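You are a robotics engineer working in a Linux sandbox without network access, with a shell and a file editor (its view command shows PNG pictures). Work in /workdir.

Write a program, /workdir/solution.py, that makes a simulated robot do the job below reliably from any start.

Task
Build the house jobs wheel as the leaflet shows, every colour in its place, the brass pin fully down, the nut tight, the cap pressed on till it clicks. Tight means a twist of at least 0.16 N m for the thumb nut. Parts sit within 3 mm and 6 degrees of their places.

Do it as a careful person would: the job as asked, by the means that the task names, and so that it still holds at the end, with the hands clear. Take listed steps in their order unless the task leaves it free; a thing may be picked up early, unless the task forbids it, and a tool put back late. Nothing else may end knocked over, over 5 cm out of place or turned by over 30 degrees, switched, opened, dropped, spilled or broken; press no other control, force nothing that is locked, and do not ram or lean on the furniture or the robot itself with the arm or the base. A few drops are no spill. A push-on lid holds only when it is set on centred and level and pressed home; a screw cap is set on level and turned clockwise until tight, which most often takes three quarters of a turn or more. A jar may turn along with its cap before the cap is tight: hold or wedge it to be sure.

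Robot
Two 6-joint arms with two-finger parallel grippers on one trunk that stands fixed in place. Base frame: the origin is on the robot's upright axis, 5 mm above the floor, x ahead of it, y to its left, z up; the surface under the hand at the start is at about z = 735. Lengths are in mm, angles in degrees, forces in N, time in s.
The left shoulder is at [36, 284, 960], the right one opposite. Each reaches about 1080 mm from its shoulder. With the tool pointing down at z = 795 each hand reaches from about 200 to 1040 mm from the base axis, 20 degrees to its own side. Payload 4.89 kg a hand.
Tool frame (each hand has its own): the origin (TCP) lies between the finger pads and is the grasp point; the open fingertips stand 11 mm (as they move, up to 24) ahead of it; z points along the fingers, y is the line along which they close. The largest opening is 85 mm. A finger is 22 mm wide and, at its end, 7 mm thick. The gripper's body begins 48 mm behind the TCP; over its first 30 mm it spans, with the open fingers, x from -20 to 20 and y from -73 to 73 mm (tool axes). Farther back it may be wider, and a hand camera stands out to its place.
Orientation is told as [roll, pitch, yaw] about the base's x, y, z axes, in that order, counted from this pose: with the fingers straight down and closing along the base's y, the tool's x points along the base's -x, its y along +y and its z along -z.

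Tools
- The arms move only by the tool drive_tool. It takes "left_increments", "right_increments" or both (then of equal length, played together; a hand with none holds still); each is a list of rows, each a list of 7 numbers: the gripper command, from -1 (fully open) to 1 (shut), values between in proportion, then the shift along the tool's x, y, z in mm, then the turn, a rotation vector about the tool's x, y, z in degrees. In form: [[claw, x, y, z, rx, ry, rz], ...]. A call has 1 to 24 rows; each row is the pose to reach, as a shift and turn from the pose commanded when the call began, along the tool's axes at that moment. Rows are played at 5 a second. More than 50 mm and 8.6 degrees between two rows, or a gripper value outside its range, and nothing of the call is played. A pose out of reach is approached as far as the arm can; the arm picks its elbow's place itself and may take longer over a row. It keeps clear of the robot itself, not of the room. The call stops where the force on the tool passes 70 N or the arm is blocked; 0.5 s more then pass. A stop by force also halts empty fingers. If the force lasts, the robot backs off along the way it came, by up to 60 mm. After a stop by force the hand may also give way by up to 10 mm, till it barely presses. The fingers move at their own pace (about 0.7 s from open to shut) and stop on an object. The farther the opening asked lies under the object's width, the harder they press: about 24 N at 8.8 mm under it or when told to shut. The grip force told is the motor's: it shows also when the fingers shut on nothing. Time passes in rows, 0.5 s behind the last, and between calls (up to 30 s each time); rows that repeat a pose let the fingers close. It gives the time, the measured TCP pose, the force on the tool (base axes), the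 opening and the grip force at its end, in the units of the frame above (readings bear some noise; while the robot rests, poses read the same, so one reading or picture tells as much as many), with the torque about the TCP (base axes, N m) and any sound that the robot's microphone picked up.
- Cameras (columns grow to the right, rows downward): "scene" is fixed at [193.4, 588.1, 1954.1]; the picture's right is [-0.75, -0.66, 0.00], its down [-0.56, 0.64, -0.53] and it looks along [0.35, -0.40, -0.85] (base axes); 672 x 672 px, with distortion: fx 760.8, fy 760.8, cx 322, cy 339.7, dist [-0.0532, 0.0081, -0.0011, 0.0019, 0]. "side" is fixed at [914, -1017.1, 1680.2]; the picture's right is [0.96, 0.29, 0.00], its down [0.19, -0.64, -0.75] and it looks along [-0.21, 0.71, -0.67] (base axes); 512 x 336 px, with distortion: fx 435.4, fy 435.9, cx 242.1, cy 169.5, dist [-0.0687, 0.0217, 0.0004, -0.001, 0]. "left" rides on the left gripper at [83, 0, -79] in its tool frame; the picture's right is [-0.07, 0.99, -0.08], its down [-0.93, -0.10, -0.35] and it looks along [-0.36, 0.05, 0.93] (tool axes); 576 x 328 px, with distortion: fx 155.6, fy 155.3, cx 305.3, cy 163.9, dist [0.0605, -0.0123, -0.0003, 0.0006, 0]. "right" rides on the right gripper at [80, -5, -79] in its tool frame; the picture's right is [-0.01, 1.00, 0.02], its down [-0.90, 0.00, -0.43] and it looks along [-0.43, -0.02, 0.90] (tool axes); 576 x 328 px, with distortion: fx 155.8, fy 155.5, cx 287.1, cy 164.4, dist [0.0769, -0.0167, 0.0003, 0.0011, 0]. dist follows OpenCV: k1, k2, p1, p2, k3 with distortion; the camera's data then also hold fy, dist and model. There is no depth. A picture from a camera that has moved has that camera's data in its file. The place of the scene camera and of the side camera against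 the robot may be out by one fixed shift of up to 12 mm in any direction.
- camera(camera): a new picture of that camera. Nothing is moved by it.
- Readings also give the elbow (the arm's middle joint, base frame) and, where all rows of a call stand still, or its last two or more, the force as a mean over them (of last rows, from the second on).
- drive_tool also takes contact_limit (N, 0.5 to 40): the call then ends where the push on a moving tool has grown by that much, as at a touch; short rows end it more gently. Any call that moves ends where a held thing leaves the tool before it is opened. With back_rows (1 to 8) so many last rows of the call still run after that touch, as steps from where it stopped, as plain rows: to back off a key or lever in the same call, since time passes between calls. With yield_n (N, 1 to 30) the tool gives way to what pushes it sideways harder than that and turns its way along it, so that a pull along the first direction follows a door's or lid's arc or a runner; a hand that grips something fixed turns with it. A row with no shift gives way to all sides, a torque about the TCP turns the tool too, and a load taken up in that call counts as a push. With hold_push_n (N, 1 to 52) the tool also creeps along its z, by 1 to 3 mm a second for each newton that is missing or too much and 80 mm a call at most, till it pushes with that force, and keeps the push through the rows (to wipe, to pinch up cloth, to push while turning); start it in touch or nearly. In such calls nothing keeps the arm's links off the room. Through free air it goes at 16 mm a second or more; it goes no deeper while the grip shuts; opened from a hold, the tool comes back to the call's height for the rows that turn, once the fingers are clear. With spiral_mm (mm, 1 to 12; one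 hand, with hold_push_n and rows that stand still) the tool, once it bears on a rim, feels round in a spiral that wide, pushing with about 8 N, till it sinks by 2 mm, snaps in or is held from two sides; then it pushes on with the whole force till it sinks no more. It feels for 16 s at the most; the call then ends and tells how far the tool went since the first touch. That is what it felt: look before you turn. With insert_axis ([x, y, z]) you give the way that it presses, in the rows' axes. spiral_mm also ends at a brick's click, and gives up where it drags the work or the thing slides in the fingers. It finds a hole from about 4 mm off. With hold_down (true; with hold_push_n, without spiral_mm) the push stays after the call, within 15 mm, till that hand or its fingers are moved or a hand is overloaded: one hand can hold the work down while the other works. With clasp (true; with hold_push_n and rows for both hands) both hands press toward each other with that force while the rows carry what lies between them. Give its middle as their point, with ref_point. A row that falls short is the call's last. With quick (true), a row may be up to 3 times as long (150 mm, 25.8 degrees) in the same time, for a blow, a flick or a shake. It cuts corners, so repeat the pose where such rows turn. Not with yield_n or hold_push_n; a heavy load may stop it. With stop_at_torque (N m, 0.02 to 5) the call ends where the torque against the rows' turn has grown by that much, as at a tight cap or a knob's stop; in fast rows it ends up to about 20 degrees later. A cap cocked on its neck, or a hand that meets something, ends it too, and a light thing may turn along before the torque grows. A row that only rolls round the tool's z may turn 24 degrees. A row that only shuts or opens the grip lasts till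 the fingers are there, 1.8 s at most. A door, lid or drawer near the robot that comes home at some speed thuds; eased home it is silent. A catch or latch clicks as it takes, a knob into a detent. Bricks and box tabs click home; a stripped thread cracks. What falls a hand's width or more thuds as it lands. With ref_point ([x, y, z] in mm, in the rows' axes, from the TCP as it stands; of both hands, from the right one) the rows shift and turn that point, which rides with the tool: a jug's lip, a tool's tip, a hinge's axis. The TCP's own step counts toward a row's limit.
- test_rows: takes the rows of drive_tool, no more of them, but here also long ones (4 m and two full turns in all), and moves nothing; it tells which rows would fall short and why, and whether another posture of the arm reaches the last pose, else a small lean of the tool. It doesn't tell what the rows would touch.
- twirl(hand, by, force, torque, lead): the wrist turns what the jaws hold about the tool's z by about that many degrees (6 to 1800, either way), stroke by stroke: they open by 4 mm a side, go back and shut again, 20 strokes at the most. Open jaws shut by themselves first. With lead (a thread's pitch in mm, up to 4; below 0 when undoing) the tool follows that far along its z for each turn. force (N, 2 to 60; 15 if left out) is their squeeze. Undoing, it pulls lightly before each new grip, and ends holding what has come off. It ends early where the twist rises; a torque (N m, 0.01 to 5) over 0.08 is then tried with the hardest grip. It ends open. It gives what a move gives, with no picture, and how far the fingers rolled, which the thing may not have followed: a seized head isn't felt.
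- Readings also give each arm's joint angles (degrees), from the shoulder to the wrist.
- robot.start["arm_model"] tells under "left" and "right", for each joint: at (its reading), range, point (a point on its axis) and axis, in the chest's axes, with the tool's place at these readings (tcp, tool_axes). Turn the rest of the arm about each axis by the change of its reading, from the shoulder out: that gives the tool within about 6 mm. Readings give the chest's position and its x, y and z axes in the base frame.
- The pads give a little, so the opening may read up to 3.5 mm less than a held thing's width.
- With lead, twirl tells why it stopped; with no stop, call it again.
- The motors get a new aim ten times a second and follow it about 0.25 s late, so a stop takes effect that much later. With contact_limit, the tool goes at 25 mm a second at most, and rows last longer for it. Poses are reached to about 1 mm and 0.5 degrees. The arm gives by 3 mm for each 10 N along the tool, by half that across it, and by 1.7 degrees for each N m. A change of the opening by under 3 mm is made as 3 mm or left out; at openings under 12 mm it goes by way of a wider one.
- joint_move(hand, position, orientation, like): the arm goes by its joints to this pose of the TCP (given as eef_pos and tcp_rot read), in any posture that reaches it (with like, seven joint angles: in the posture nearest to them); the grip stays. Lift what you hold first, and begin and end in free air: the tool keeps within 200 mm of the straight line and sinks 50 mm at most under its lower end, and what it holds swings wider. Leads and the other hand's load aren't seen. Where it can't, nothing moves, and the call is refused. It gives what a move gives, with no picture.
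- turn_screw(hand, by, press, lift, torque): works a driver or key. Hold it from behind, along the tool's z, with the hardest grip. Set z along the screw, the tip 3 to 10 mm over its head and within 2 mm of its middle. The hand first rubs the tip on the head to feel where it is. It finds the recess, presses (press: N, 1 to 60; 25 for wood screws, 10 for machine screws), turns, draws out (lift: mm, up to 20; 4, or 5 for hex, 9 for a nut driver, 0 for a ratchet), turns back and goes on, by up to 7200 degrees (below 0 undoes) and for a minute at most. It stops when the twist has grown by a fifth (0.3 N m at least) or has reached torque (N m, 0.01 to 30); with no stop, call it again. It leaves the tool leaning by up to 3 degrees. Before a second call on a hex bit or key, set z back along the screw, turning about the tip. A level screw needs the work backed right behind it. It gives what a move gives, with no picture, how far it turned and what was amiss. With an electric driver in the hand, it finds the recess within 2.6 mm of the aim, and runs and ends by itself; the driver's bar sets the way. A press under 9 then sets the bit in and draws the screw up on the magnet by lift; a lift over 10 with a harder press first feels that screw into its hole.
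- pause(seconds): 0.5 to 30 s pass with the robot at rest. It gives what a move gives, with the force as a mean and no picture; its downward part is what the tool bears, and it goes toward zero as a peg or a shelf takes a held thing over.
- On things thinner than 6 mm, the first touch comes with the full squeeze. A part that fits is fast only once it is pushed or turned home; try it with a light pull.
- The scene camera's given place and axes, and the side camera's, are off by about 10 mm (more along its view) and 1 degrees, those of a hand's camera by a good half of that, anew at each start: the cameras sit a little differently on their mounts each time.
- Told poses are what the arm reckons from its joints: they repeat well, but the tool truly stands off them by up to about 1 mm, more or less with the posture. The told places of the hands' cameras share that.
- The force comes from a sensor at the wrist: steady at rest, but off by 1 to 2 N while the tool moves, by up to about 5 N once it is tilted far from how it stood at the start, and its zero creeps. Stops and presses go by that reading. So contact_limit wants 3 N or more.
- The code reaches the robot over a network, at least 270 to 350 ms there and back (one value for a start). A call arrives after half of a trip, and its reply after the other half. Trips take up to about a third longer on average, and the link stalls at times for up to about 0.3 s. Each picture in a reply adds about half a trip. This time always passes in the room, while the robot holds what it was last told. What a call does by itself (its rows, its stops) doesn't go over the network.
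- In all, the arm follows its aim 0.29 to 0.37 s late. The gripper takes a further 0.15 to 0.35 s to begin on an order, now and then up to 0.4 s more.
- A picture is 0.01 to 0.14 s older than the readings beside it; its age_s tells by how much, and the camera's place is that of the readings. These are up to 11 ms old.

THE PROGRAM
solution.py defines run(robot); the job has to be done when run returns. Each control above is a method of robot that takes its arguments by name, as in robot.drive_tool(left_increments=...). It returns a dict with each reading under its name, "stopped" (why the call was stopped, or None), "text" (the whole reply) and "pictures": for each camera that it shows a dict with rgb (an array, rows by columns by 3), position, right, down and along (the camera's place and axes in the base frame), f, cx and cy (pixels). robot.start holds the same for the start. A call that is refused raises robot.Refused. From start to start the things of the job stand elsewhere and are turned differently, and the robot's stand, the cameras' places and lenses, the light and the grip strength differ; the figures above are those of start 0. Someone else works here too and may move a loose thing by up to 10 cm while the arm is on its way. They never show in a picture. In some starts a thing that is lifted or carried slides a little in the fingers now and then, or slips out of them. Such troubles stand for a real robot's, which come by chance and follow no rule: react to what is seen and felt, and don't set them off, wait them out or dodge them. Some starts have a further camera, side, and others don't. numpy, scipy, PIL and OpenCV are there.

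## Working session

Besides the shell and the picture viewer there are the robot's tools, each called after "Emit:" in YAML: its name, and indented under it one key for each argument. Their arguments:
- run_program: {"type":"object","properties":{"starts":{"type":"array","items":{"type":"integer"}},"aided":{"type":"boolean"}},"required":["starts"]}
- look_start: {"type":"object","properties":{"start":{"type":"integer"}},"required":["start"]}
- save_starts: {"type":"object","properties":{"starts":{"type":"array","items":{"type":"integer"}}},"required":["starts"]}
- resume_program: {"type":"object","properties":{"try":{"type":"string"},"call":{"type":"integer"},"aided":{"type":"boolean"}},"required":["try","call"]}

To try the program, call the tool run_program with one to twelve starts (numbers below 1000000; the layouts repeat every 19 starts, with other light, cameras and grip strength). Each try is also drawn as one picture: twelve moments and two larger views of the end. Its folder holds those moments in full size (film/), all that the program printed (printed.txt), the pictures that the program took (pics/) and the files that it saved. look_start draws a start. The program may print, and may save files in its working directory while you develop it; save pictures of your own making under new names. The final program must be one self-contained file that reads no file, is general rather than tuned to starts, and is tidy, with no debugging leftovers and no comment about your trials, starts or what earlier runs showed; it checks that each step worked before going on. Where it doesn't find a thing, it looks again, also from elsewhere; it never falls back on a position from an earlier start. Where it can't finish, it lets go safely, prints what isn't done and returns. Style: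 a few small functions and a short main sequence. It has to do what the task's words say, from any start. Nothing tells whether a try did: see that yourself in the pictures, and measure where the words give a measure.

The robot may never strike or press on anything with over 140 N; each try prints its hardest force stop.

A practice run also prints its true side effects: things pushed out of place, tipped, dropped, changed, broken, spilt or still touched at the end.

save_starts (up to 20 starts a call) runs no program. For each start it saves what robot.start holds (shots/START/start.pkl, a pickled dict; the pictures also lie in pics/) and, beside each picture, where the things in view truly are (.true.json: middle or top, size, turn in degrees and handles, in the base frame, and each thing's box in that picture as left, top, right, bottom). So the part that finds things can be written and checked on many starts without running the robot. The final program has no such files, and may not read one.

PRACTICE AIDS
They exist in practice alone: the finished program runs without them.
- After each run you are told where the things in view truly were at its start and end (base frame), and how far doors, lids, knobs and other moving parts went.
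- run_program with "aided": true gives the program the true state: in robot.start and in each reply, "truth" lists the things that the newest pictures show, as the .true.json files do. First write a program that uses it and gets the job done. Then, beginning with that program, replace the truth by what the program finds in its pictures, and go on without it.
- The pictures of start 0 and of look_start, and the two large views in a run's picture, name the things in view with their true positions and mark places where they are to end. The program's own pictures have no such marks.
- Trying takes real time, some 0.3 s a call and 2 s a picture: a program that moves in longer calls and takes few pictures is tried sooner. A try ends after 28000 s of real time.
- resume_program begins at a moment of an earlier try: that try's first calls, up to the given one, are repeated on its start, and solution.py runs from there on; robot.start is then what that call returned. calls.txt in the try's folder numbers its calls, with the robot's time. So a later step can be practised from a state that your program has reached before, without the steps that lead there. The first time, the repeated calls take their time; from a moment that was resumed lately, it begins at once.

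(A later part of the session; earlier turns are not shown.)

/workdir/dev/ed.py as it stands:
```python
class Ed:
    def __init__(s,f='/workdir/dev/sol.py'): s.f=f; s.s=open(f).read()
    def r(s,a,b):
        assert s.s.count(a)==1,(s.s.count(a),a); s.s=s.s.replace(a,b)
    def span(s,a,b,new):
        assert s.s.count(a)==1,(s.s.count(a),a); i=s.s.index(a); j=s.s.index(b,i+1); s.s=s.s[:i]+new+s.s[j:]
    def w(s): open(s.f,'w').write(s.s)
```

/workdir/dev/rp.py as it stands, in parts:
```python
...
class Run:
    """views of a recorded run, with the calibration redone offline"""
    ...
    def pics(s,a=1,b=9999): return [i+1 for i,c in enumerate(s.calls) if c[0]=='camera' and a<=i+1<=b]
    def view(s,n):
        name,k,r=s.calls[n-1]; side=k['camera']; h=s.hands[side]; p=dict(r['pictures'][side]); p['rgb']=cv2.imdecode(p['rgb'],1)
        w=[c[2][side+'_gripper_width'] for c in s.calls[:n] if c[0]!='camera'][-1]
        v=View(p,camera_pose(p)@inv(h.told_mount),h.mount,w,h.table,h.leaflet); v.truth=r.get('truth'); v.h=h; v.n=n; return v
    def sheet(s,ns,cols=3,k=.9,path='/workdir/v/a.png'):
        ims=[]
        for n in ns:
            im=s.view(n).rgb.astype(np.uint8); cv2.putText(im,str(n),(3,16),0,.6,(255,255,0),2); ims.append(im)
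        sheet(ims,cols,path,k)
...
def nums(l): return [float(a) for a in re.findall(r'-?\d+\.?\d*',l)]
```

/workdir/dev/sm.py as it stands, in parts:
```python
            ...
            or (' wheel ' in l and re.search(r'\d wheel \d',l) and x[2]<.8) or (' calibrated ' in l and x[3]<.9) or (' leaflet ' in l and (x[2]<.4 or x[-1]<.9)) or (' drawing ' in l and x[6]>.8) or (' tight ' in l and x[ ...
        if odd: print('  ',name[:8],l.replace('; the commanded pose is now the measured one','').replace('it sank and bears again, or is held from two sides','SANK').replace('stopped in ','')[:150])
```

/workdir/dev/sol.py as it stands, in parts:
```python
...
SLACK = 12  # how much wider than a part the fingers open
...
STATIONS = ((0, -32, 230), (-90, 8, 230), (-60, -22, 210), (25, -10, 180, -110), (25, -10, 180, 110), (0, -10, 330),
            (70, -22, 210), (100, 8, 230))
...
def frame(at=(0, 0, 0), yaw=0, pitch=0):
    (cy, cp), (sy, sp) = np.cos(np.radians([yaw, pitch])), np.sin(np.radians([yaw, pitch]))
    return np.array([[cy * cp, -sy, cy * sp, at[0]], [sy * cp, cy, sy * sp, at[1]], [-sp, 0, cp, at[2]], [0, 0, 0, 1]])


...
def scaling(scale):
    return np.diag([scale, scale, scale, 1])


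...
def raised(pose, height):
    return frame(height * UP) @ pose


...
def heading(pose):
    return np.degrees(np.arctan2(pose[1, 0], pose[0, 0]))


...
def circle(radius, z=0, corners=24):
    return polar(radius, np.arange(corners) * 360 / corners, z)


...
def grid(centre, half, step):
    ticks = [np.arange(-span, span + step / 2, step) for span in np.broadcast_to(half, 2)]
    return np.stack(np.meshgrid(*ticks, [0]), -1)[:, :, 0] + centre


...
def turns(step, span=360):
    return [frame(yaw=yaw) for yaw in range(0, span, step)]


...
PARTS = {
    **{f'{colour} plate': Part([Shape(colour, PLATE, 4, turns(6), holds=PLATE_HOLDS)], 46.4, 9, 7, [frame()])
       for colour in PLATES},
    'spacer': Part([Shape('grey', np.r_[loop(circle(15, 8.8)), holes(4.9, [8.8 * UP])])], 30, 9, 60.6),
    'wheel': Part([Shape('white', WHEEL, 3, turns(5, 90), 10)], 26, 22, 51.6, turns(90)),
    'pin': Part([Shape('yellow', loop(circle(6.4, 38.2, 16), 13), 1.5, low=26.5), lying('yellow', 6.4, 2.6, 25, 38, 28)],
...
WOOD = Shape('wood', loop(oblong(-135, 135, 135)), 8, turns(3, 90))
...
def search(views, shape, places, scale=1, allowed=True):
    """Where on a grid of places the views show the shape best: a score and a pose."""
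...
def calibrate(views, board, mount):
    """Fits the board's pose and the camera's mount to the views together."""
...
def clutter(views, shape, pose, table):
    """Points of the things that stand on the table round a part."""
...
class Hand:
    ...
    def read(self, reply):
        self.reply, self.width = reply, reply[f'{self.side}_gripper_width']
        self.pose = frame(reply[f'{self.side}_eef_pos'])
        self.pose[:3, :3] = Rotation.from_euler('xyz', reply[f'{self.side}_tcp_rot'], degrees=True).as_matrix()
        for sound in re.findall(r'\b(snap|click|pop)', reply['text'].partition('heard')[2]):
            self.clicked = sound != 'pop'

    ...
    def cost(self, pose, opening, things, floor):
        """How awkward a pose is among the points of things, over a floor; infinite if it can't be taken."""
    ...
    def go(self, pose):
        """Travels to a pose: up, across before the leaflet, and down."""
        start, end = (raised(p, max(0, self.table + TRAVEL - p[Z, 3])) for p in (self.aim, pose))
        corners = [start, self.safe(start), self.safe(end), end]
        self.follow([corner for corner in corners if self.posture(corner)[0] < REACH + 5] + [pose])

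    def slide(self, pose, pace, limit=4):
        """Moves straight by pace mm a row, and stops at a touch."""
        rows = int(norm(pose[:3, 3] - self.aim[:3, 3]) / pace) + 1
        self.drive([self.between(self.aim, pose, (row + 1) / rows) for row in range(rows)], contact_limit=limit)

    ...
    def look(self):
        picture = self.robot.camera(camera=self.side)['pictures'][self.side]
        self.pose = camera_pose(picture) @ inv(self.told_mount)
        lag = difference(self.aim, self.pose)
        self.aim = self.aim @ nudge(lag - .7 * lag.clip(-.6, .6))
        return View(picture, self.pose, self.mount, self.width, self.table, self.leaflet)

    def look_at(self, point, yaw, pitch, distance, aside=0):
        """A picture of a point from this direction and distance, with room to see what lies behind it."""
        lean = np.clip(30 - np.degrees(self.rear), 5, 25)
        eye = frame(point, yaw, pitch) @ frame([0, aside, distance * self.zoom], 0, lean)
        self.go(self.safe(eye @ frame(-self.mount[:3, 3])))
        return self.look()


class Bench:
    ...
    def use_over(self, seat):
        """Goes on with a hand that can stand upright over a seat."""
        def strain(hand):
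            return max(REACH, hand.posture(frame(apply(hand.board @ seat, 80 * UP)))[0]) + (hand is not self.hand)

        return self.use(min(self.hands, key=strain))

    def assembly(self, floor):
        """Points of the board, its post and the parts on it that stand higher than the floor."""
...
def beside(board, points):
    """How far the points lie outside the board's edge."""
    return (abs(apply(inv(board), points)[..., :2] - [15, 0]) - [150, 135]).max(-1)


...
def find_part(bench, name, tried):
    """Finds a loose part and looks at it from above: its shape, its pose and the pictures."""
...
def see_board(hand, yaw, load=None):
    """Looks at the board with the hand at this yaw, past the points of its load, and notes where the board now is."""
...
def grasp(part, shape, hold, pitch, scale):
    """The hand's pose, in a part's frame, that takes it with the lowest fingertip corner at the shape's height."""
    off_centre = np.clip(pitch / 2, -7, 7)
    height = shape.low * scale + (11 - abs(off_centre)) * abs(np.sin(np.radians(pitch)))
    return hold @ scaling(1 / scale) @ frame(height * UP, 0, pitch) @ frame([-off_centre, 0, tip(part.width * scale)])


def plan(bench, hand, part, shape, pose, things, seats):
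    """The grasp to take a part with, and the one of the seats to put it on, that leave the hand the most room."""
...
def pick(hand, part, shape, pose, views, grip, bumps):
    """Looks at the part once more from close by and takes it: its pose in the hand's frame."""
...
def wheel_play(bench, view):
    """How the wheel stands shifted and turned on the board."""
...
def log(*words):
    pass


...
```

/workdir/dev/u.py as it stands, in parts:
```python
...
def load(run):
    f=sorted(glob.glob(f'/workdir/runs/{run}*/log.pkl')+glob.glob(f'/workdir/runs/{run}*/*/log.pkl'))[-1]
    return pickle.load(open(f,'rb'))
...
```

View /workdir/v/a.png

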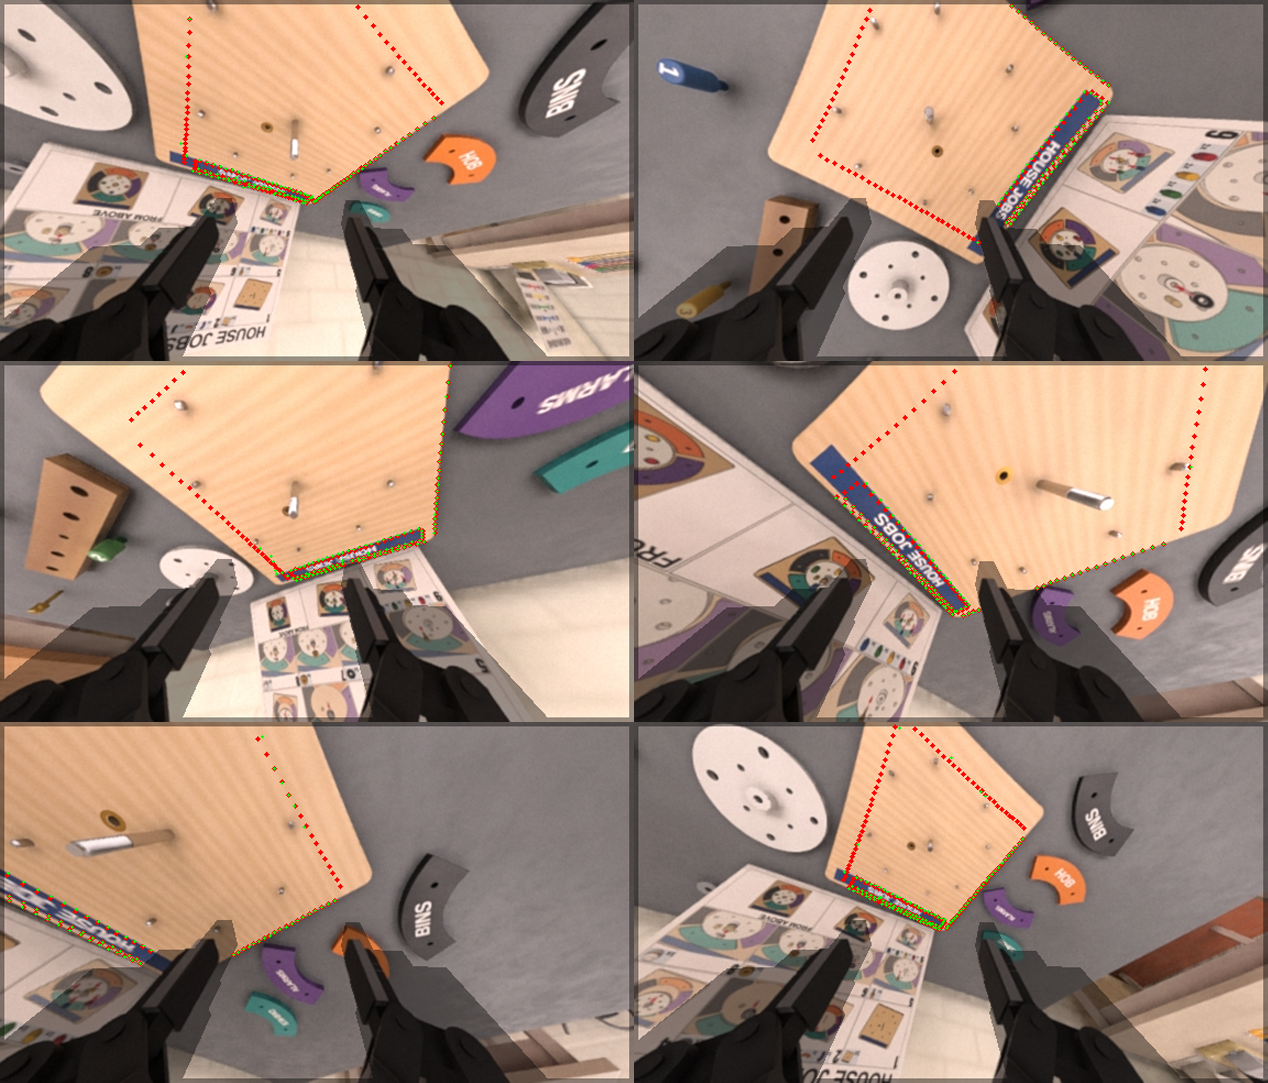

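```bash
cd /workdir/dev; cat > e54.py <<'E'
from ed import Ed
e=Ed()
e.span('def find_board(hand):','            log(\'calibrated\'','''def find_wood(views, centre):
    """The score and the rough pose of the board's bare wood, whose size is not yet known."""
    places = grid(centre, 320, WOOD.step)
    return max((search(views, WOOD, places, scale) for scale in (.9, .97, 1.04, 1.11)), key=lambda match: match[0])


def find_board(hand):
    """Finds the board and calibrates the hand's camera on it."""
    for x, y in ((640, 0), (560, 0), (660, 80), (660, -80), (500, 0)):
        hand.go(frame([x, y, hand.table + 310]))
        score, wood = find_wood([hand.look()], [680, 0, hand.table + 14])
        if score > .18:
            views = [hand.look_at(wood[:3, 3] - [15, 0, 0], yaw - 25 * hand.sign, *rest) for yaw, *rest in STATIONS]
            _, wood = find_wood(views, wood[:3, 3])
            share, board, mount = max((calibrate(views, wood @ turn, hand.mount) for turn in turns(90)), key=lambda f: f[0])
''')
e.w()
E
python3 e54.py; cat > t50.py <<'E'
from rp import *
for d in sorted(glob.glob('/workdir/runs/'+sys.argv[1])):
    r=Run(d.split('/')[-1]); out=[]
    T={s:(h.board,h.mount) for s,h in r.hands.items()}
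    for h in r.hands.values(): h.mount=h.told_mount; h.table=737
    r.hands['right'].leaflet=None
    for l in r.log:
        if ' calibrated ' in l:
            x=nums(l); ns=r.pics(1,int(x[0]))[-9:]; vs=[r.view(n) for n in ns]; h=vs[0].h; t=time.time()
            s,w=find_wood(vs[:1],[680,0,751]); s2,w=find_wood(vs[1:],w[:3,3]); t=time.time()-t
            R=sorted([calibrate(vs[1:],w@t,h.told_mount) for t in turns(90)],key=lambda x:-x[0])
            out.append('%.2f/%.2f -> %.2f %.2f off %.0f %.2f(%.2f) %.0fs'%(x[2],x[3],s,s2,norm((w-T[h.side][0])[:2,3]),R[0][0],R[1][0],t))
    print(d.split('/')[-1],*out,sep=' | ',flush=True)
E
export OMP_NUM_THREADS=1; (timeout 570 python3 t50.py '019*' > o1.txt &  timeout 570 python3 t50.py '016*' > o2.txt; wait); cat o1.txt o2.txt
```

```text
019_start55 | 0.36/0.99 -> 0.66 0.54 off 2 0.99(0.62) 3s | 0.35/0.98 -> 0.64 0.71 off 8 0.98(0.63) 4s
019_start57 | 0.64/0.99 -> 0.72 0.64 off 10 0.99(0.59) 4s | 0.44/0.99 -> 0.71 0.70 off 2 0.99(0.63) 4s
019_start58 | 0.64/0.09 -> 0.74 0.42 off 4 0.17(0.08) 5s | 0.66/0.97 -> 0.73 0.66 off 4 0.97(0.44) 5s | 0.70/0.98 -> 0.73 0.64 off 6 0.98(0.52) 5s
019_start59 | 0.73/0.98 -> 0.69 0.61 off 2 0.98(0.58) 4s | 0.62/0.94 -> 0.71 0.66 off 6 0.94(0.60) 4s
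019_start60 | 0.65/0.95 -> 0.73 0.57 off 12 0.95(0.61) 4s | 0.60/0.96 -> 0.70 0.55 off 4 0.96(0.55) 4s
019_start61 | 0.70/0.98 -> 0.70 0.56 off 5 0.98(0.57) 4s | 0.62/0.96 -> 0.69 0.75 off 4 0.96(0.62) 4s
019_start62 | 0.40/0.98 -> 0.66 0.50 off 7 0.98(0.62) 5s | 0.47/0.94 -> 0.70 0.47 off 17 0.94(0.61) 5s
019_start63 | 0.47/0.98 -> 0.69 0.57 off 7 0.98(0.59) 4s | 0.50/0.99 -> 0.70 0.60 off 7 0.99(0.61) 4s
019_start64 | 0.40/0.48 -> 0.69 0.45 off 6 0.96(0.60) 5s | 0.40/0.46 -> 0.65 0.47 off 6 0.95(0.57) 5s | 0.41/0.95 -> 0.60 0.44 off 6 0.95(0.56) 5s | 0.41/0.97 -> 0.64 0.58 off 2 0.97(0.59) 4s
019_start65 | 0.67/0.99 -> 0.71 0.65 off 5 0.99(0.56) 4s | 0.72/0.99 -> 0.75 0.72 off 2 0.99(0.59) 4s
019_start66 | 0.72/1.00 -> 0.72 0.58 off 10 1.00(0.55) 4s | 0.71/0.98 -> 0.67 0.55 off 7 0.98(0.58) 4s
019_start67 | 0.58/0.98 -> 0.63 0.69 off 2 0.98(0.56) 4s | 0.64/0.99 -> 0.60 0.63 off 3 0.99(0.62) 4s
016_start38 | 0.38/0.99 -> 0.72 0.62 off 7 0.99(0.57) 4s | 0.65/1.00 -> 0.73 0.69 off 2 1.00(0.60) 4s
016_start41 | 0.68/1.00 -> 0.75 0.71 off 4 1.00(0.58) 4s | 0.71/0.95 -> 0.72 0.78 off 4 0.95(0.56) 4s
016_start43 | 0.52/0.95 -> 0.68 0.57 off 6 0.95(0.58) 5s | 0.51/0.97 -> 0.54 0.59 off 6 0.97(0.58) 4s
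016_start45 | 0.46/0.92 -> 0.71 0.67 off 3 0.92(0.55) 5s | 0.49/0.96 -> 0.70 0.63 off 3 0.96(0.62) 5s
016_start46 | 0.59/0.97 -> 0.71 0.64 off 2 0.97(0.58) 4s | 0.61/0.94 -> 0.69 0.60 off 2 0.94(0.59) 4s
016_start48 | 0.66/0.98 -> 0.68 0.61 off 5 0.98(0.57) 4s | 0.66/0.95 -> 0.64 0.74 off 2 0.95(0.60) 4s
016_start51 | 0.70/0.99 -> 0.75 0.70 off 4 0.99(0.54) 4s | 0.73/1.00 -> 0.73 0.58 off 4 1.00(0.63) 4s
016_start54 | 0.70/0.99 -> 0.74 0.73 off 2 0.99(0.57) 4s | 0.66/0.99 -> 0.74 0.62 off 6 0.99(0.60) 4s
016_start55
016_start72 | 0.30/0.95 -> 0.44 0.50 off 6 0.95(0.56) 4s | 0.34/0.98 -> 0.46 0.69 off 3 0.98(0.60) 4s
```

```bash
cd /workdir/dev; cat > t51.py <<'E'
import json,glob,numpy as np
for n in list(range(38))+[53]:
    T={}
    for f in glob.glob(f'/workdir/shots/{n}/**/*.true.json',recursive=True):
        j=json.load(open(f)); j=j if isinstance(j,list) else j.get('things',j)
        for t in j: T[(t['name'],tuple(t.get('centre',[0])))]=t
    if not T: print(n,'none'); continue
    z0=np.median([t['foot_top_z'][0] for t in T.values() if 'foot_top_z' in t])
    odd=[(t['name'],t['tilt'],t['foot_top_z'][0]-z0) for t in T.values() if t.get('tilt',0)>2 or t.get('foot_top_z',[z0])[0]-z0>1.5]
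    if odd: print(n,len(T),odd)
E
python3 t51.py; ls /workdir/shots/0 /workdir/shots/0/pics | head -20
```

```text
10 16 [('peg holder', 90, np.float64(0.0))]
11 16 [('stop pin', 0, np.float64(5.0)), ('peg holder', 90, np.float64(0.0))]
13 none
14 16 [('peg holder', 180, np.float64(0.0))]
15 16 [('room peg', 90, np.float64(-1.0))]
29 16 [('peg holder', 90, np.float64(0.0))]
30 16 [('stop pin', 0, np.float64(5.0)), ('peg holder', 90, np.float64(0.0))]
32 none
33 16 [('peg holder', 180, np.float64(0.0))]
34 16 [('room peg', 90, np.float64(-1.0))]
53 16 [('room peg', 90, np.float64(-1.0))]
/workdir/shots/0:
pics
start.pkl

/workdir/shots/0/pics:
000_left.json
000_left.png
000_left.true.json
000_right.json
000_right.png
000_right.true.json
000_scene.json
000_scene.png
000_scene.true.json
000_side.json
000_side.png
000_side.true.json
```

```bash
cd /workdir/dev; cat > e55.py <<'E'
from ed import Ed
e=Ed()
e.r('''def set_down(bench, pose):''','''def square_wheel(bench):
    """Pinches a peg at its very place, which turns the wheel to the middle of the play that the pin leaves it."""
    hand, peg, lead = bench.use_over(frame()), PARTS['red peg'], 0
    opening, things = peg.width * hand.scale + SLACK, bench.assembly(hand.table + 35)
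    for pinches in range(4):
        hand.opening = opening
        play = heading(wheel_play(bench, see_board(hand, 0)))
        if abs(play) < .8 + .2 * pinches:
            break
        lead -= play * (pinches > 0)
        poses = [hand.board @ frame(yaw=quarter + lead) @ PEG_SEAT @ grasp(peg, peg.shapes[0], hold, 0, hand.scale)
                 for quarter in QUARTERS for hold in turns(180)]
        pose = min(poses, key=lambda option: hand.cost(option, opening, things, hand.table))
        hand.go(raised(pose, 35))
        hand.slide(pose, 4)
        hand.grip(0)
        hand.grip(opening)


def set_down(bench, pose):''')
e.r("turn @ frame([56, 0, 5]) for colour","turn @ PEG_SEAT for colour")
e.r("# The board's frame lies on its top","PEG_SEAT = frame([56, 0, 5])\n# The board's frame lies on its top")
e.r('''            fit_part(bench, name, seat)
    except''','''            fit_part(bench, name, seat)
        square_wheel(bench)
    except''')
e.w()
E
python3 e55.py; cat > lie_test.py <<'E'

# ======== test set-up: gently lay the pin and two pegs on their sides, pointing anywhere
_fit_part = fit_part
_rng = None
def _relay(bench, name, yaws):
    shape, pose, views = find_part(bench, name, [])
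    hand, part = bench.hand, PARTS[name]
    things = clutter(views, shape, pose, hand.table)
    spots = [pose[:2, 3] + d for d in np.r_[[[0, 0]], circle(20)[:, :2], circle(40)[:, :2]]]
    spot = max(spots, key=lambda s: min(45, norm(things[:, :2] - s, axis=1).min(initial=99)))
    things = things[beside(hand.board, things) > 3]
    real = bench.assembly
    bench.assembly = lambda floor: np.r_[real(floor), things]
    choice = None
    for group in yaws:
        beds = [inv(hand.board) @ frame([*spot, hand.table], yaw) @ scaling(hand.scale) @ part.shapes[1].upright for yaw in group]
        sh = shape._replace(holds=turns(180))
        if shape is part.shapes[0]:
            pose = frame(pose[:3, 3], 20) @ scaling(hand.scale)
        choice = plan(bench, hand, part, shape if shape is part.shapes[1] else sh, pose, things, beds)
        if choice: break
    del bench.assembly
    if choice:
        grip, seat = choice
        pick(hand, part, shape, pose, views, grip, [])
        set_down(bench, hand.board @ seat @ inv(shape.upright) @ grip)
        log('LAID', heading(hand.board @ seat @ inv(part.shapes[1].upright)))
def fit_part(bench, name, seat):
    global _rng
    _rng = _rng or np.random.default_rng(int(bench.hand.board[0, 3] * 100))
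    if name in ('pin', 'blue peg', 'green peg'):
        log('=====', name)
        try:
            _relay(bench, name, [range(0, 360, 30)])
            _relay(bench, name, [[y] for y in _rng.uniform(0, 360, 6)])
        except Trouble as t: log('SETUP', t)
    _fit_part(bench, name, seat)
E
cat sol.py tail.py lie_test.py > ../solution.py; python3 -c "import ast;ast.parse(open('../solution.py').read())"
```

```text
(no output)
```

Emit:
run_program:
  starts: [57,59,60,62,65,66]
  aided: true

```text
start 57: the program ran to its end; ended at 2756 s after 1212 calls; force stops 0; side effects: none; picture: runs/020_start57/film.png
truly, at the start (base frame, mm): jobs board middle [678.0, 77.0, 770.0], turned -93.0 degrees; dishes plate middle [443.0, 299.0, 739.0], turned -14.0 degrees; bins plate middle [707.0, 303.0, 739.0], turned 90.0 degrees; hob plate middle [606.0, 319.0, 739.0], turned -57.0 degrees; alarms plate middle [846.0, 365.0, 739.0], turned 82.0 degrees; spacer middle [799.0, -405.0, 739.0], turned -133.0 degrees; rota wheel middle [731.0, -204.0, 745.0], turned -67.0 degrees; washer middle [412.0, -228.0, 737.0], turned -10.0 degrees; room peg middle [738.0, -440.0, 751.0], turned 155.0 degrees; room peg middle [808.0, -320.0, 751.0], turned 13.0 degrees; room peg middle [512.0, -233.0, 751.0], turned -98.0 degrees; room peg middle [472.0, -53.0, 751.0], turned 7.0 degrees; stop pin middle [751.0, -341.0, 753.0], turned -9.0 degrees; thumb nut middle [570.0, -451.0, 741.0], turned -104.0 degrees; end cap middle [917.0, -342.0, 742.0], turned 11.0 degrees; peg holder middle [602.0, -276.0, 743.0], turned -74.0 degrees
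truly, at the end (base frame, mm): jobs board middle [672.0, 85.0, 770.0], turned -94.0 degrees; dishes plate middle [745.0, 79.0, 752.0], turned -94.0 degrees; bins plate middle [652.0, -1.0, 752.0], turned 176.0 degrees; hob plate middle [572.0, 92.0, 752.0], turned 86.0 degrees; alarms plate middle [665.0, 172.0, 752.0], turned -4.0 degrees; spacer middle [658.0, 87.0, 752.0], turned -89.0 degrees; rota wheel middle [657.0, 86.0, 767.0], turned 3.0 degrees; washer middle [412.0, -228.0, 737.0], turned -10.0 degrees; room peg middle [738.0, -440.0, 751.0], turned 155.0 degrees; room peg middle [808.0, -320.0, 751.0], turned 13.0 degrees; room peg middle [512.0, -233.0, 751.0], turned -98.0 degrees; room peg middle [472.0, -53.0, 751.0], turned 7.0 degrees; stop pin middle [754.0, -353.0, 741.0], turned 17.0 degrees; thumb nut middle [570.0, -451.0, 741.0], turned -104.0 degrees; end cap middle [917.0, -342.0, 742.0], turned 11.0 degrees; peg holder middle [602.0, -276.0, 743.0], turned -74.0 degrees
Not done: pin, washer, nut, cap, blue peg, green peg, yellow peg, red peg (the pin could not be fitted).
real 3269 clock 2756.3 troubles 12 drops 1 spirals 22 snap 0

start 59: the program ran to its end; ended at 2485 s after 1156 calls; force stops 0; side effects: none; picture: runs/020_start59/film.png
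truly, at the start (base frame, mm): jobs board middle [685.0, -27.0, 779.0], turned -77.0 degrees; dishes plate middle [734.0, 252.0, 747.0], turned -84.0 degrees; bins plate middle [622.0, 220.0, 747.0], turned -92.0 degrees; hob plate middle [838.0, 328.0, 747.0], turned -97.0 degrees; alarms plate middle [449.0, 108.0, 747.0], turned -167.0 degrees; spacer middle [899.0, -393.0, 747.0], turned -82.0 degrees; rota wheel middle [772.0, -303.0, 753.0], turned -80.0 degrees; washer middle [682.0, -474.0, 745.0], turned -169.0 degrees; room peg middle [417.0, -285.0, 759.0], turned 11.0 degrees; room peg middle [415.0, -97.0, 759.0], turned 173.0 degrees; room peg middle [811.0, -412.0, 759.0], turned 17.0 degrees; room peg middle [767.0, -465.0, 759.0], turned 161.0 degrees; stop pin middle [644.0, -368.0, 761.0], turned -29.0 degrees; thumb nut middle [450.0, -153.0, 750.0], turned 129.0 degrees; end cap middle [633.0, -278.0, 750.0], turned -48.0 degrees; peg holder middle [529.0, -354.0, 751.0], turned -89.0 degrees
truly, at the end (base frame, mm): jobs board middle [681.0, -26.0, 779.0], turned -78.0 degrees; dishes plate middle [755.0, -10.0, 761.0], turned -77.0 degrees; bins plate middle [687.0, -116.0, 761.0], turned -167.0 degrees; hob plate middle [580.0, -48.0, 761.0], turned 103.0 degrees; alarms plate middle [648.0, 57.0, 761.0], turned 12.0 degrees; spacer middle [667.0, -29.0, 761.0], turned -64.0 degrees; rota wheel middle [667.0, -29.0, 776.0], turned -81.0 degrees; washer middle [682.0, -474.0, 745.0], turned -169.0 degrees; room peg middle [417.0, -285.0, 759.0], turned 11.0 degrees; room peg middle [415.0, -97.0, 759.0], turned 173.0 degrees; room peg middle [811.0, -412.0, 759.0], turned 17.0 degrees; room peg middle [767.0, -465.0, 759.0], turned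 161.0 degrees; stop pin middle [638.0, -370.0, 749.0], turned -53.0 degrees; thumb nut middle [450.0, -153.0, 750.0], turned 129.0 degrees; end cap middle [633.0, -278.0, 750.0], turned -48.0 degrees; peg holder middle [529.0, -354.0, 751.0], turned -89.0 degrees
Not done: pin, washer, nut, cap, blue peg, green peg, yellow peg, red peg (the pin could not be fitted).
real 2892 clock 2484.7 troubles 10 drops 0 spirals 21 snap 0

start 60: the program ran to its end; ended at 790 s after 373 calls; force stops 0; side effects: none; picture: runs/020_start60/film.png
truly, at the start (base frame, mm): jobs board middle [690.0, 123.0, 767.0], turned -74.0 degrees; alarms plate middle [835.0, 411.0, 735.0], turned -97.0 degrees; bins plate middle [632.0, 398.0, 735.0], turned 77.0 degrees; hob plate middle [743.0, 392.0, 735.0], turned 93.0 degrees; dishes plate middle [481.0, 497.0, 735.0], turned -178.0 degrees; spacer middle [514.0, -135.0, 735.0], turned -180.0 degrees; rota wheel middle [790.0, -108.0, 741.0], turned -78.0 degrees; washer middle [911.0, -335.0, 733.0], turned 25.0 degrees; room peg middle [783.0, -270.0, 747.0], turned 171.0 degrees; room peg middle [552.0, -340.0, 747.0], turned 45.0 degrees; room peg middle [662.0, -67.0, 747.0], turned -106.0 degrees; room peg middle [835.0, -275.0, 747.0], turned -66.0 degrees; stop pin middle [949.0, -161.0, 749.0], turned 3.0 degrees; thumb nut middle [668.0, -380.0, 737.0], turned -15.0 degrees; end cap middle [1034.0, -201.0, 738.0], turned 43.0 degrees; peg holder middle [619.0, -211.0, 739.0], turned -82.0 degrees
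truly, at the end (base frame, mm): jobs board middle [690.0, 123.0, 767.0], turned -74.0 degrees; alarms plate middle [764.0, 144.0, 748.0], turned -74.0 degrees; bins plate middle [700.0, 31.0, 748.0], turned -164.0 degrees; hob plate middle [589.0, 95.0, 748.0], turned 106.0 degrees; dishes plate middle [651.0, 206.0, 748.0], turned 16.0 degrees; spacer middle [676.0, 119.0, 748.0], turned -149.0 degrees; rota wheel middle [677.0, 119.0, 764.0], turned -75.0 degrees; washer middle [911.0, -335.0, 733.0], turned 25.0 degrees; room peg middle [783.0, -270.0, 747.0], turned 171.0 degrees; room peg middle [552.0, -340.0, 747.0], turned 45.0 degrees; room peg middle [662.0, -67.0, 747.0], turned -106.0 degrees; room peg middle [835.0, -275.0, 747.0], turned -66.0 degrees; stop pin middle [947.0, -155.0, 737.0], turned 1.0 degrees; thumb nut middle [668.0, -380.0, 737.0], turned -15.0 degrees; end cap middle [1034.0, -201.0, 738.0], turned 43.0 degrees; peg holder middle [619.0, -211.0, 739.0], turned -82.0 degrees
Not done: pin, washer, nut, cap, blue peg, green peg, yellow peg, red peg (the pin was not found).
real 666 clock 790.0 troubles 2 drops 0 spirals 0 snap 0

start 62: the program ran to its end; ended at 2312 s after 1002 calls; force stops 0; side effects: none; picture: runs/020_start62/film.png
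truly, at the start (base frame, mm): jobs board middle [655.0, 72.0, 772.0], turned -95.0 degrees; alarms plate middle [881.0, 325.0, 737.0], turned 6.0 degrees; bins plate middle [425.0, 413.0, 737.0], turned 53.0 degrees; hob plate middle [608.0, 355.0, 737.0], turned -86.0 degrees; dishes plate middle [693.0, 332.0, 737.0], turned -101.0 degrees; spacer middle [437.0, -363.0, 737.0], turned -22.0 degrees; rota wheel middle [739.0, -193.0, 744.0], turned -81.0 degrees; washer middle [690.0, -411.0, 735.0], turned 50.0 degrees; room peg middle [412.0, -184.0, 750.0], turned -46.0 degrees; room peg middle [726.0, -361.0, 750.0], turned -30.0 degrees; room peg middle [501.0, -296.0, 750.0], turned -102.0 degrees; room peg middle [608.0, -181.0, 750.0], turned 170.0 degrees; stop pin middle [530.0, -225.0, 752.0], turned -91.0 degrees; thumb nut middle [658.0, -309.0, 740.0], turned 75.0 degrees; end cap middle [935.0, -218.0, 740.0], turned 28.0 degrees; peg holder middle [562.0, -235.0, 742.0], turned -91.0 degrees
truly, at the end (base frame, mm): jobs board middle [654.0, 73.0, 772.0], turned -95.0 degrees; alarms plate middle [735.0, 67.0, 752.0], turned -94.0 degrees; bins plate middle [631.0, -24.0, 752.0], turned 175.0 degrees; hob plate middle [541.0, 82.0, 752.0], turned 86.0 degrees; dishes plate middle [645.0, 171.0, 752.0], turned -5.0 degrees; spacer middle [638.0, 74.0, 752.0], turned 24.0 degrees; rota wheel middle [638.0, 74.0, 769.0], turned -90.0 degrees; washer middle [690.0, -411.0, 735.0], turned 50.0 degrees; room peg middle [412.0, -184.0, 750.0], turned -46.0 degrees; room peg middle [726.0, -361.0, 750.0], turned -30.0 degrees; room peg middle [501.0, -296.0, 750.0], turned -102.0 degrees; room peg middle [608.0, -181.0, 750.0], turned 170.0 degrees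; stop pin middle [692.0, 7.0, 754.0], turned 55.0 degrees; thumb nut middle [658.0, -309.0, 740.0], turned 75.0 degrees; end cap middle [935.0, -218.0, 740.0], turned 28.0 degrees; peg holder middle [562.0, -235.0, 742.0], turned -91.0 degrees
Not done: pin, washer, nut, cap, blue peg, green peg, yellow peg, red peg (the pin was not found).
real 2620 clock 2311.6 troubles 7 drops 0 spirals 15 snap 0

start 65: the program ran to its end; ended at 2559 s after 1063 calls; force stops 0; side effects: none; picture: runs/020_start65/film.png
truly, at the start (base frame, mm): jobs board middle [807.0, 54.0, 779.0], turned -90.0 degrees; alarms plate middle [992.0, 337.0, 747.0], turned -91.0 degrees; bins plate middle [899.0, 279.0, 747.0], turned -76.0 degrees; hob plate middle [742.0, 348.0, 747.0], turned -66.0 degrees; dishes plate middle [588.0, 300.0, 747.0], turned 22.0 degrees; spacer middle [1032.0, -382.0, 747.0], turned -100.0 degrees; rota wheel middle [878.0, -231.0, 753.0], turned -83.0 degrees; washer middle [858.0, -435.0, 745.0], turned -50.0 degrees; room peg middle [714.0, -395.0, 759.0], turned -143.0 degrees; room peg middle [656.0, -357.0, 759.0], turned 23.0 degrees; room peg middle [795.0, -128.0, 759.0], turned -90.0 degrees; room peg middle [586.0, 112.0, 759.0], turned -50.0 degrees; stop pin middle [939.0, -378.0, 761.0], turned 176.0 degrees; thumb nut middle [817.0, -348.0, 750.0], turned 113.0 degrees; end cap middle [787.0, -457.0, 750.0], turned -143.0 degrees; peg holder middle [714.0, -241.0, 752.0], turned -90.0 degrees
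truly, at the end (base frame, mm): jobs board middle [804.0, 57.0, 779.0], turned -90.0 degrees; alarms plate middle [878.0, 57.0, 761.0], turned -89.0 degrees; bins plate middle [789.0, -32.0, 761.0], turned 180.0 degrees; hob plate middle [703.0, 57.0, 761.0], turned 90.0 degrees; dishes plate middle [790.0, 144.0, 761.0], turned 0.0 degrees; spacer middle [790.0, 57.0, 761.0], turned 17.0 degrees; rota wheel middle [790.0, 58.0, 776.0], turned -93.0 degrees; washer middle [858.0, -435.0, 745.0], turned -50.0 degrees; room peg middle [714.0, -395.0, 759.0], turned -143.0 degrees; room peg middle [656.0, -357.0, 759.0], turned 23.0 degrees; room peg middle [795.0, -128.0, 759.0], turned -90.0 degrees; room peg middle [586.0, 112.0, 759.0], turned -50.0 degrees; stop pin middle [953.0, -380.0, 749.0], turned -111.0 degrees; thumb nut middle [817.0, -348.0, 750.0], turned 113.0 degrees; end cap middle [787.0, -457.0, 750.0], turned -143.0 degrees
Not done: pin, washer, nut, cap, blue peg, green peg, yellow peg, red peg (the pin could not be fitted).
real 3163 clock 2558.8 troubles 10 drops 0 spirals 21 snap 0

start 66: the program ran to its end; ended at 1373 s after 662 calls; force stops 0; side effects: none; picture: runs/020_start66/film.png
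truly, at the start (base frame, mm): jobs board middle [646.0, -90.0, 770.0], turned -103.0 degrees; dishes plate middle [391.0, 108.0, 736.0], turned 7.0 degrees; bins plate middle [864.0, 203.0, 736.0], turned -73.0 degrees; hob plate middle [775.0, 156.0, 736.0], turned -106.0 degrees; alarms plate middle [633.0, 189.0, 736.0], turned -101.0 degrees; spacer middle [509.0, -563.0, 736.0], turned 4.0 degrees; rota wheel middle [696.0, -349.0, 743.0], turned -81.0 degrees; washer middle [846.0, -458.0, 734.0], turned 127.0 degrees; room peg middle [823.0, -544.0, 749.0], turned 25.0 degrees; room peg middle [543.0, -548.0, 749.0], turned -107.0 degrees; room peg middle [661.0, -540.0, 749.0], turned 56.0 degrees; room peg middle [451.0, -276.0, 749.0], turned -67.0 degrees; stop pin middle [866.0, -400.0, 751.0], turned 23.0 degrees; thumb nut middle [719.0, -547.0, 739.0], turned -126.0 degrees; end cap middle [691.0, -518.0, 739.0], turned -24.0 degrees; peg holder middle [569.0, -410.0, 741.0], turned -76.0 degrees
truly, at the end (base frame, mm): jobs board middle [646.0, -90.0, 770.0], turned -103.0 degrees; dishes plate middle [723.0, -107.0, 751.0], turned -103.0 degrees; bins plate middle [611.0, -179.0, 751.0], turned 167.0 degrees; hob plate middle [540.0, -66.0, 751.0], turned 77.0 degrees; alarms plate middle [652.0, 5.0, 751.0], turned -13.0 degrees; spacer middle [631.0, -86.0, 751.0], turned 40.0 degrees; rota wheel middle [632.0, -87.0, 767.0], turned -12.0 degrees; washer middle [632.0, -87.0, 780.0], turned 158.0 degrees; room peg middle [688.0, -99.0, 769.0], turned -147.0 degrees; room peg middle [621.0, -142.0, 769.0], turned -10.0 degrees; room peg middle [576.0, -75.0, 769.0], turned 105.0 degrees; room peg middle [644.0, -31.0, 769.0], turned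 -33.0 degrees; stop pin middle [651.0, -118.0, 757.0], turned -59.0 degrees; thumb nut middle [631.0, -87.0, 791.0], turned 108.0 degrees; end cap middle [631.0, -87.0, 807.0], turned -6.0 degrees; peg holder middle [569.0, -410.0, 741.0], turned -76.0 degrees
real 1475 clock 1372.9 troubles 0 drops 0 spirals 1 snap 1
```

```bash
cd /workdir/dev; for s in 59 60 65; do echo "## $s"; sed 's/  */ /g; s/; the commanded pose is now the measured one//; s/it sank and bears again, or is held from two sides/SANK/' ../runs/020_start$s/log.txt | awk '/===== pin/{f=1} f' | grep -v -E " board | wheel " | sed -n '6,34p' | cut -c1-150; done
```

```text
## 59
 206 390 truth-part [-1.04 0.29 0.48] [644.0, -368.0, 761.0] yaw -29.00 tilt 0
 212 405 > r contac=4 [669.8, -368.2, 765.5] F [1.6, -0.5, 3.0] Tz -0.10 w 12.80 stopped in row 6: CONTACT
 213 407 LAID -0.00
 247 463 locate 0.00 0.96 1.33 0.35 0.96
 247 463 seek pin 0.69 [ 648. -366. 741.98] 0.75 [ 647.66 -364.98 741.98] 0.96 1
 247 463 plan 1.94 0.32 (2.46 -0.00 28.78)
 249 466 locate 0.00 0.92 0.93 0.79 0.92
 249 466 truth-part [-0.91 0.44 0.77] [638.0, -365.0, 749.0] yaw -88.00 tilt 90
 256 482 LAID 41.64
 256 482 ===== pin
 289 538 locate 0.00 0.31 -1.61 3.59 0.25
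 289 538 seek pin 0.61 [ 437.5 -133. 742.63] 0.48 [ 443.03 -146.89 742.63] 0.31 0
 294 551 locate 0.00 0.92 1.41 1.63 0.96
 294 551 seek pin 0.58 [ 648. -364. 741.98] 0.65 [ 647.19 -365.07 741.98] 0.92 1
 294 551 plan 58.43 1.59 (40.56 60.00 90.00)
 296 556 locate 0.00 0.83 1.57 2.34 0.92
 296 556 truth-part [-0.22 -0.24 0.77] [640.0, -371.0, 749.0] yaw -48.00 tilt 90
 303 571 in hand 0.81 [-0.14 0. -0. -0. -0. -0. ]
 303 571 truth-held [-0.45 -0.26 0.07] [700.0, -50.0, 804.0] yaw 31.00 tilt 0
 305 575 sink 0.19
 306 577 > r contac=4 [704.3, -65.7, 797.5] F [1.0, -0.7, 2.0] Tz 0.04 w 12.80 stopped in row 5: CONTACT
 307 580 > r hold_p=10.0 [704.5, -65.3, 796.7] F [-1.1, -0.4, 10.0] Tz 0.10 w 12.80 
 308 589 > r hold_p=10 spiral=3 [705.2, -64.8, 797.3] F [0.1, -1.4, 1.7] Tz 0.07 w 13.20 went: [0.8, 0.7, 0.6] | stopped in row 2: SANK
 308 589 sink 5.78
 312 595 in hand 0.56 [-0.2 0. -0. -0. 0. 0. ]
 312 595 truth-held [-0.26 0.16 -0.33] [702.0, -49.0, 803.0] yaw 29.00 tilt 2
 314 599 sink -0.01
 316 602 > r contac=4 [705.3, -64.6, 797.7] F [1.7, -1.1, 1.0] Tz 0.07 w 12.80 stopped in row 5: CONTACT
 317 605 > r hold_p=10.0 [704.9, -64.7, 797.0] F [-0.3, -0.9, 9.4] Tz 0.14 w 12.80 
## 60
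 215 423 truth-part [-0.19 0.2 0.91] [949.0, -161.0, 749.0] yaw 3.00 tilt 0
 222 441 > r contac=4 [949.1, -185.8, 752.8] F [2.0, -0.3, 1.0] Tz 0.29 w 13.30 stopped in row 7: CONTACT
 223 443 LAID -90.00
 257 505 locate 0.00 0.38 -1.73 7.09 0.25
 257 505 seek pin 0.44 [659.5 -64. 729.25] 0.58 [665.1 -67.41 729.25] 0.38 0
 262 520 locate 0.00 0.62 2.20 21.48 0.96
 262 520 seek pin 0.43 [ 948. -164. 729.29] 0.55 [ 949.51 -163.85 731.5 ] 0.96 1
 262 520 plan inf 17.40 None
 262 520 plan inf 17.40 None
 262 520 plan 31.64 17.40 (96.61 -15.00 142.51)
 264 527 locate 0.00 0.54 2.10 22.20 0.88
 264 527 truth-part [ 0.2 0.1 -0.07] [947.0, -155.0, 737.0] yaw 1.00 tilt 90
 266 532 > r contac=4 [939.6, -163.5, 760.3] F [0.4, -0.1, 0.2] Tz 0.04 w 25.20 stopped in row 12: CONTACT
 266 532 SETUP the fingers met something
 266 532 ===== pin
 270 542 locate 0.00 0.38 -1.21 1.90 0.38
 270 542 seek pin 0.44 [659.5 -64. 729.25] 0.44 [664.65 -66.91 729.29] 0.38 0
 274 553 locate 0.00 0.71 2.10 20.53 0.96
 274 553 seek pin 0.43 [ 948. -164. 729.29] 0.55 [ 949.52 -163.82 731.39] 0.96 1
 274 553 plan 60.06 16.88 (-59.71 60.00 90.00)
 276 559 locate 0.00 0.00 2.21 21.18 0.00
 276 559 TROUBLE the part has moved
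 276 559 ===== pin
 281 578 locate 23.28 0.00 23.04 0.49 0.00
 281 578 seek pin 0.49 [562.3 161.16 741.11] 0.58 [632.99 -17.43 752.53] 0.00 0
 285 592 locate 0.00 0.38 -0.99 3.25 0.25
 285 592 seek pin 0.44 [659.5 -64. 729.25] 0.58 [665.47 -67.01 729.25] 0.38 0
 289 606 locate 23.03 0.00 23.46 0.73 0.00
 289 606 seek pin 0.44 [625.3 5.16 759.89] 0.60 [654.07 -44.63 752.28] 0.00 0
## 65
 209 421 truth-part [1.22 0.11 0.76] [939.0, -378.0, 761.0] yaw 176.00 tilt 0
 216 439 > r contac=4 [938.2, -400.4, 768.1] F [0.0, 1.0, 1.3] Tz 0.07 w 12.70 stopped in row 7: CONTACT
 217 441 LAID -90.00
 251 503 locate 0.00 0.88 1.05 13.92 0.96
 251 503 seek pin 0.58 [ 940. -380. 742.] 0.73 [ 939.42 -380.16 742. ] 0.88 1
 251 503 plan 3.90 2.79 (90.74 -0.00 153.81)
 253 509 locate 0.00 0.83 1.72 9.44 0.88
 253 509 truth-part [-0. 1.23 0.86] [939.0, -370.0, 749.0] yaw 0.00 tilt 90
 261 530 LAID 153.70
 261 530 ===== pin
 295 591 locate 0.00 0.96 0.29 4.21 0.96
 295 591 seek pin 0.74 [ 940. -380. 742.] 0.81 [ 940.18 -380.09 742. ] 0.96 1
 295 591 plan 58.97 0.68 (-26.07 -35.00 105.00)
 297 595 locate 0.00 0.88 0.60 3.57 0.88
 297 595 truth-part [ 0.01 -0.07 0.86] [948.0, -384.0, 749.0] yaw -116.00 tilt 90
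 304 611 in hand 0.31 [-1.85 -0. 0. -0. -0. -0. ]
 304 611 truth-held [-0.24 -0.26 0.56] [816.0, 29.0, 804.0] yaw -90.00 tilt 0
 306 616 sink 0.45
 307 618 > r contac=4 [821.8, 8.2, 793.3] F [-1.0, 2.0, 2.6] Tz 0.07 w 12.50 stopped in row 4: CONTACT
 308 621 > r hold_p=10.0 [822.1, 8.3, 792.8] F [-1.9, 2.1, 9.6] Tz 0.16 w 12.50 
 309 638 > r hold_p=10 spiral=3 [823.8, 8.9, 793.2] F [-1.2, 3.0, 7.8] Tz 0.06 w 12.50 went: [1.6, 0.6, 0.1]
 309 638 sink 11.55
 313 646 in hand 0.44 [-1.92 -0. -0.01 0. 0. 0. ]
 313 646 truth-held [-0.04 0.2 0.84] [817.0, 30.0, 804.0] yaw -87.00 tilt 3
 315 651 sink 0.35
 317 654 > r contac=4 [822.7, 8.1, 793.6] F [-0.5, 1.0, 2.2] Tz 0.07 w 12.50 stopped in row 5: CONTACT
 318 657 > r hold_p=10.0 [823.2, 8.3, 793.1] F [-1.3, 1.7, 9.4] Tz 0.06 w 12.50 
 319 674 > r hold_p=10 spiral=3 [824.8, 10.8, 793.3] F [0.6, -0.3, 9.0] Tz 0.06 w 12.50 went: [1.7, 2.2, 0.1]
 319 674 sink 11.65
```

```bash
cd /workdir/dev; sed 's/  */ /g; s/; the commanded pose is now the measured one//; s/it sank and bears again, or is held from two sides/SANK/' ../runs/020_start66/log.txt | awk '/===== pin/{f=1} f' | grep -E "=====|LAID|plan|in hand|held|sink|home|pressed| wheel " | cut -c1-110 | awk '/washer/{g=1} /blue/{g=0} /red peg/{g=1} /green/{g=0} !g'; cat > t52.py <<'E'
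from rp import *
ims=[]
for run,n in (('020_start60',272),('020_start60',276),('020_start59',303),('020_start65',304)):
    r=Run(run); v=r.view(n); im=v.rgb.copy(); im[v.clear==0]*=.7; ims.append(im.astype(np.uint8))
sheet(ims,2,k=1.2)
E
python3 t52.py
```

```text
 202 390 ===== pin
 206 400 plan 60.20 0.92 (-160.00 60.00 -167.32)
 211 414 ===== pin
 216 429 plan 2.20 0.25 (-15.00 -0.00 -15.00)
 223 443 wheel 1.00 [ 0.16 0.51 -0.48]
 225 446 in hand 0.89 [-0. 0. 0.54 0. 0. 0. ]
 225 446 truth-held [ 0.66 -0.7 -0.75] [651.0, -119.0, 796.0] yaw -5.00 tilt 1
 227 450 sink 0.55
 228 452 sink 1.11
 228 452 home [0.59 0.25 0.11]
 234 467 pressed -0.34 False
 341 733 ===== blue peg
 345 742 plan 58.47 1.29 (20.00 -35.00 -77.30)
 355 768 LAID -90.00
 389 826 plan 2.59 2.42 (-91.43 -0.00 -1.18)
 398 849 LAID -13.88
 398 849 ===== blue peg
 432 907 plan inf 0.16 None
 432 907 plan 3.59 0.16 (-14.02 -0.00 162.70)
 442 933 ===== blue peg
 476 992 plan 65.53 0.14 (-29.99 -30.00 -120.00)
 483 1008 wheel 0.99 [-0.6 -0.17 0.58]
 485 1012 in hand 0.06 [-0.72 0. 0. -0. 0. -0. ]
 485 1012 truth-held [ 0.83 -0.44 0.04] [687.0, -100.0, 794.0] yaw -147.00 tilt 0
 487 1017 sink 0.24
 488 1018 sink 1.04
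 488 1018 home [ 0.55 -0.5 0.04]
 494 1035 pressed -0.64 False
 543 1137 ===== green peg
 547 1145 plan 58.27 1.65 (20.00 -35.00 -47.30)
 557 1169 LAID -60.00
 591 1226 plan 2.39 0.99 (-59.00 -0.00 25.33)
 600 1248 LAID 12.63
 600 1248 ===== green peg
 634 1304 plan 60.89 1.44 (-166.10 -30.00 135.00)
 641 1323 wheel 1.00 [ 0.01 0.36 -0.68]
 643 1327 in hand 0.25 [ 0.73 -0. -0. 0. -0. -0. ]
 643 1327 truth-held [-0.11 0.21 0.22] [618.0, -142.0, 795.0] yaw -10.00 tilt 0
 646 1334 sink -3.72
 646 1334 home [ 0.89 -0.17 -2.72]
 652 1351 pressed -1.02 True
 655 1354 wheel 1.00 [-0.47 0.26 1.59]
 661 1369 wheel 1.00 [-0.07 0.13 0.47]
```

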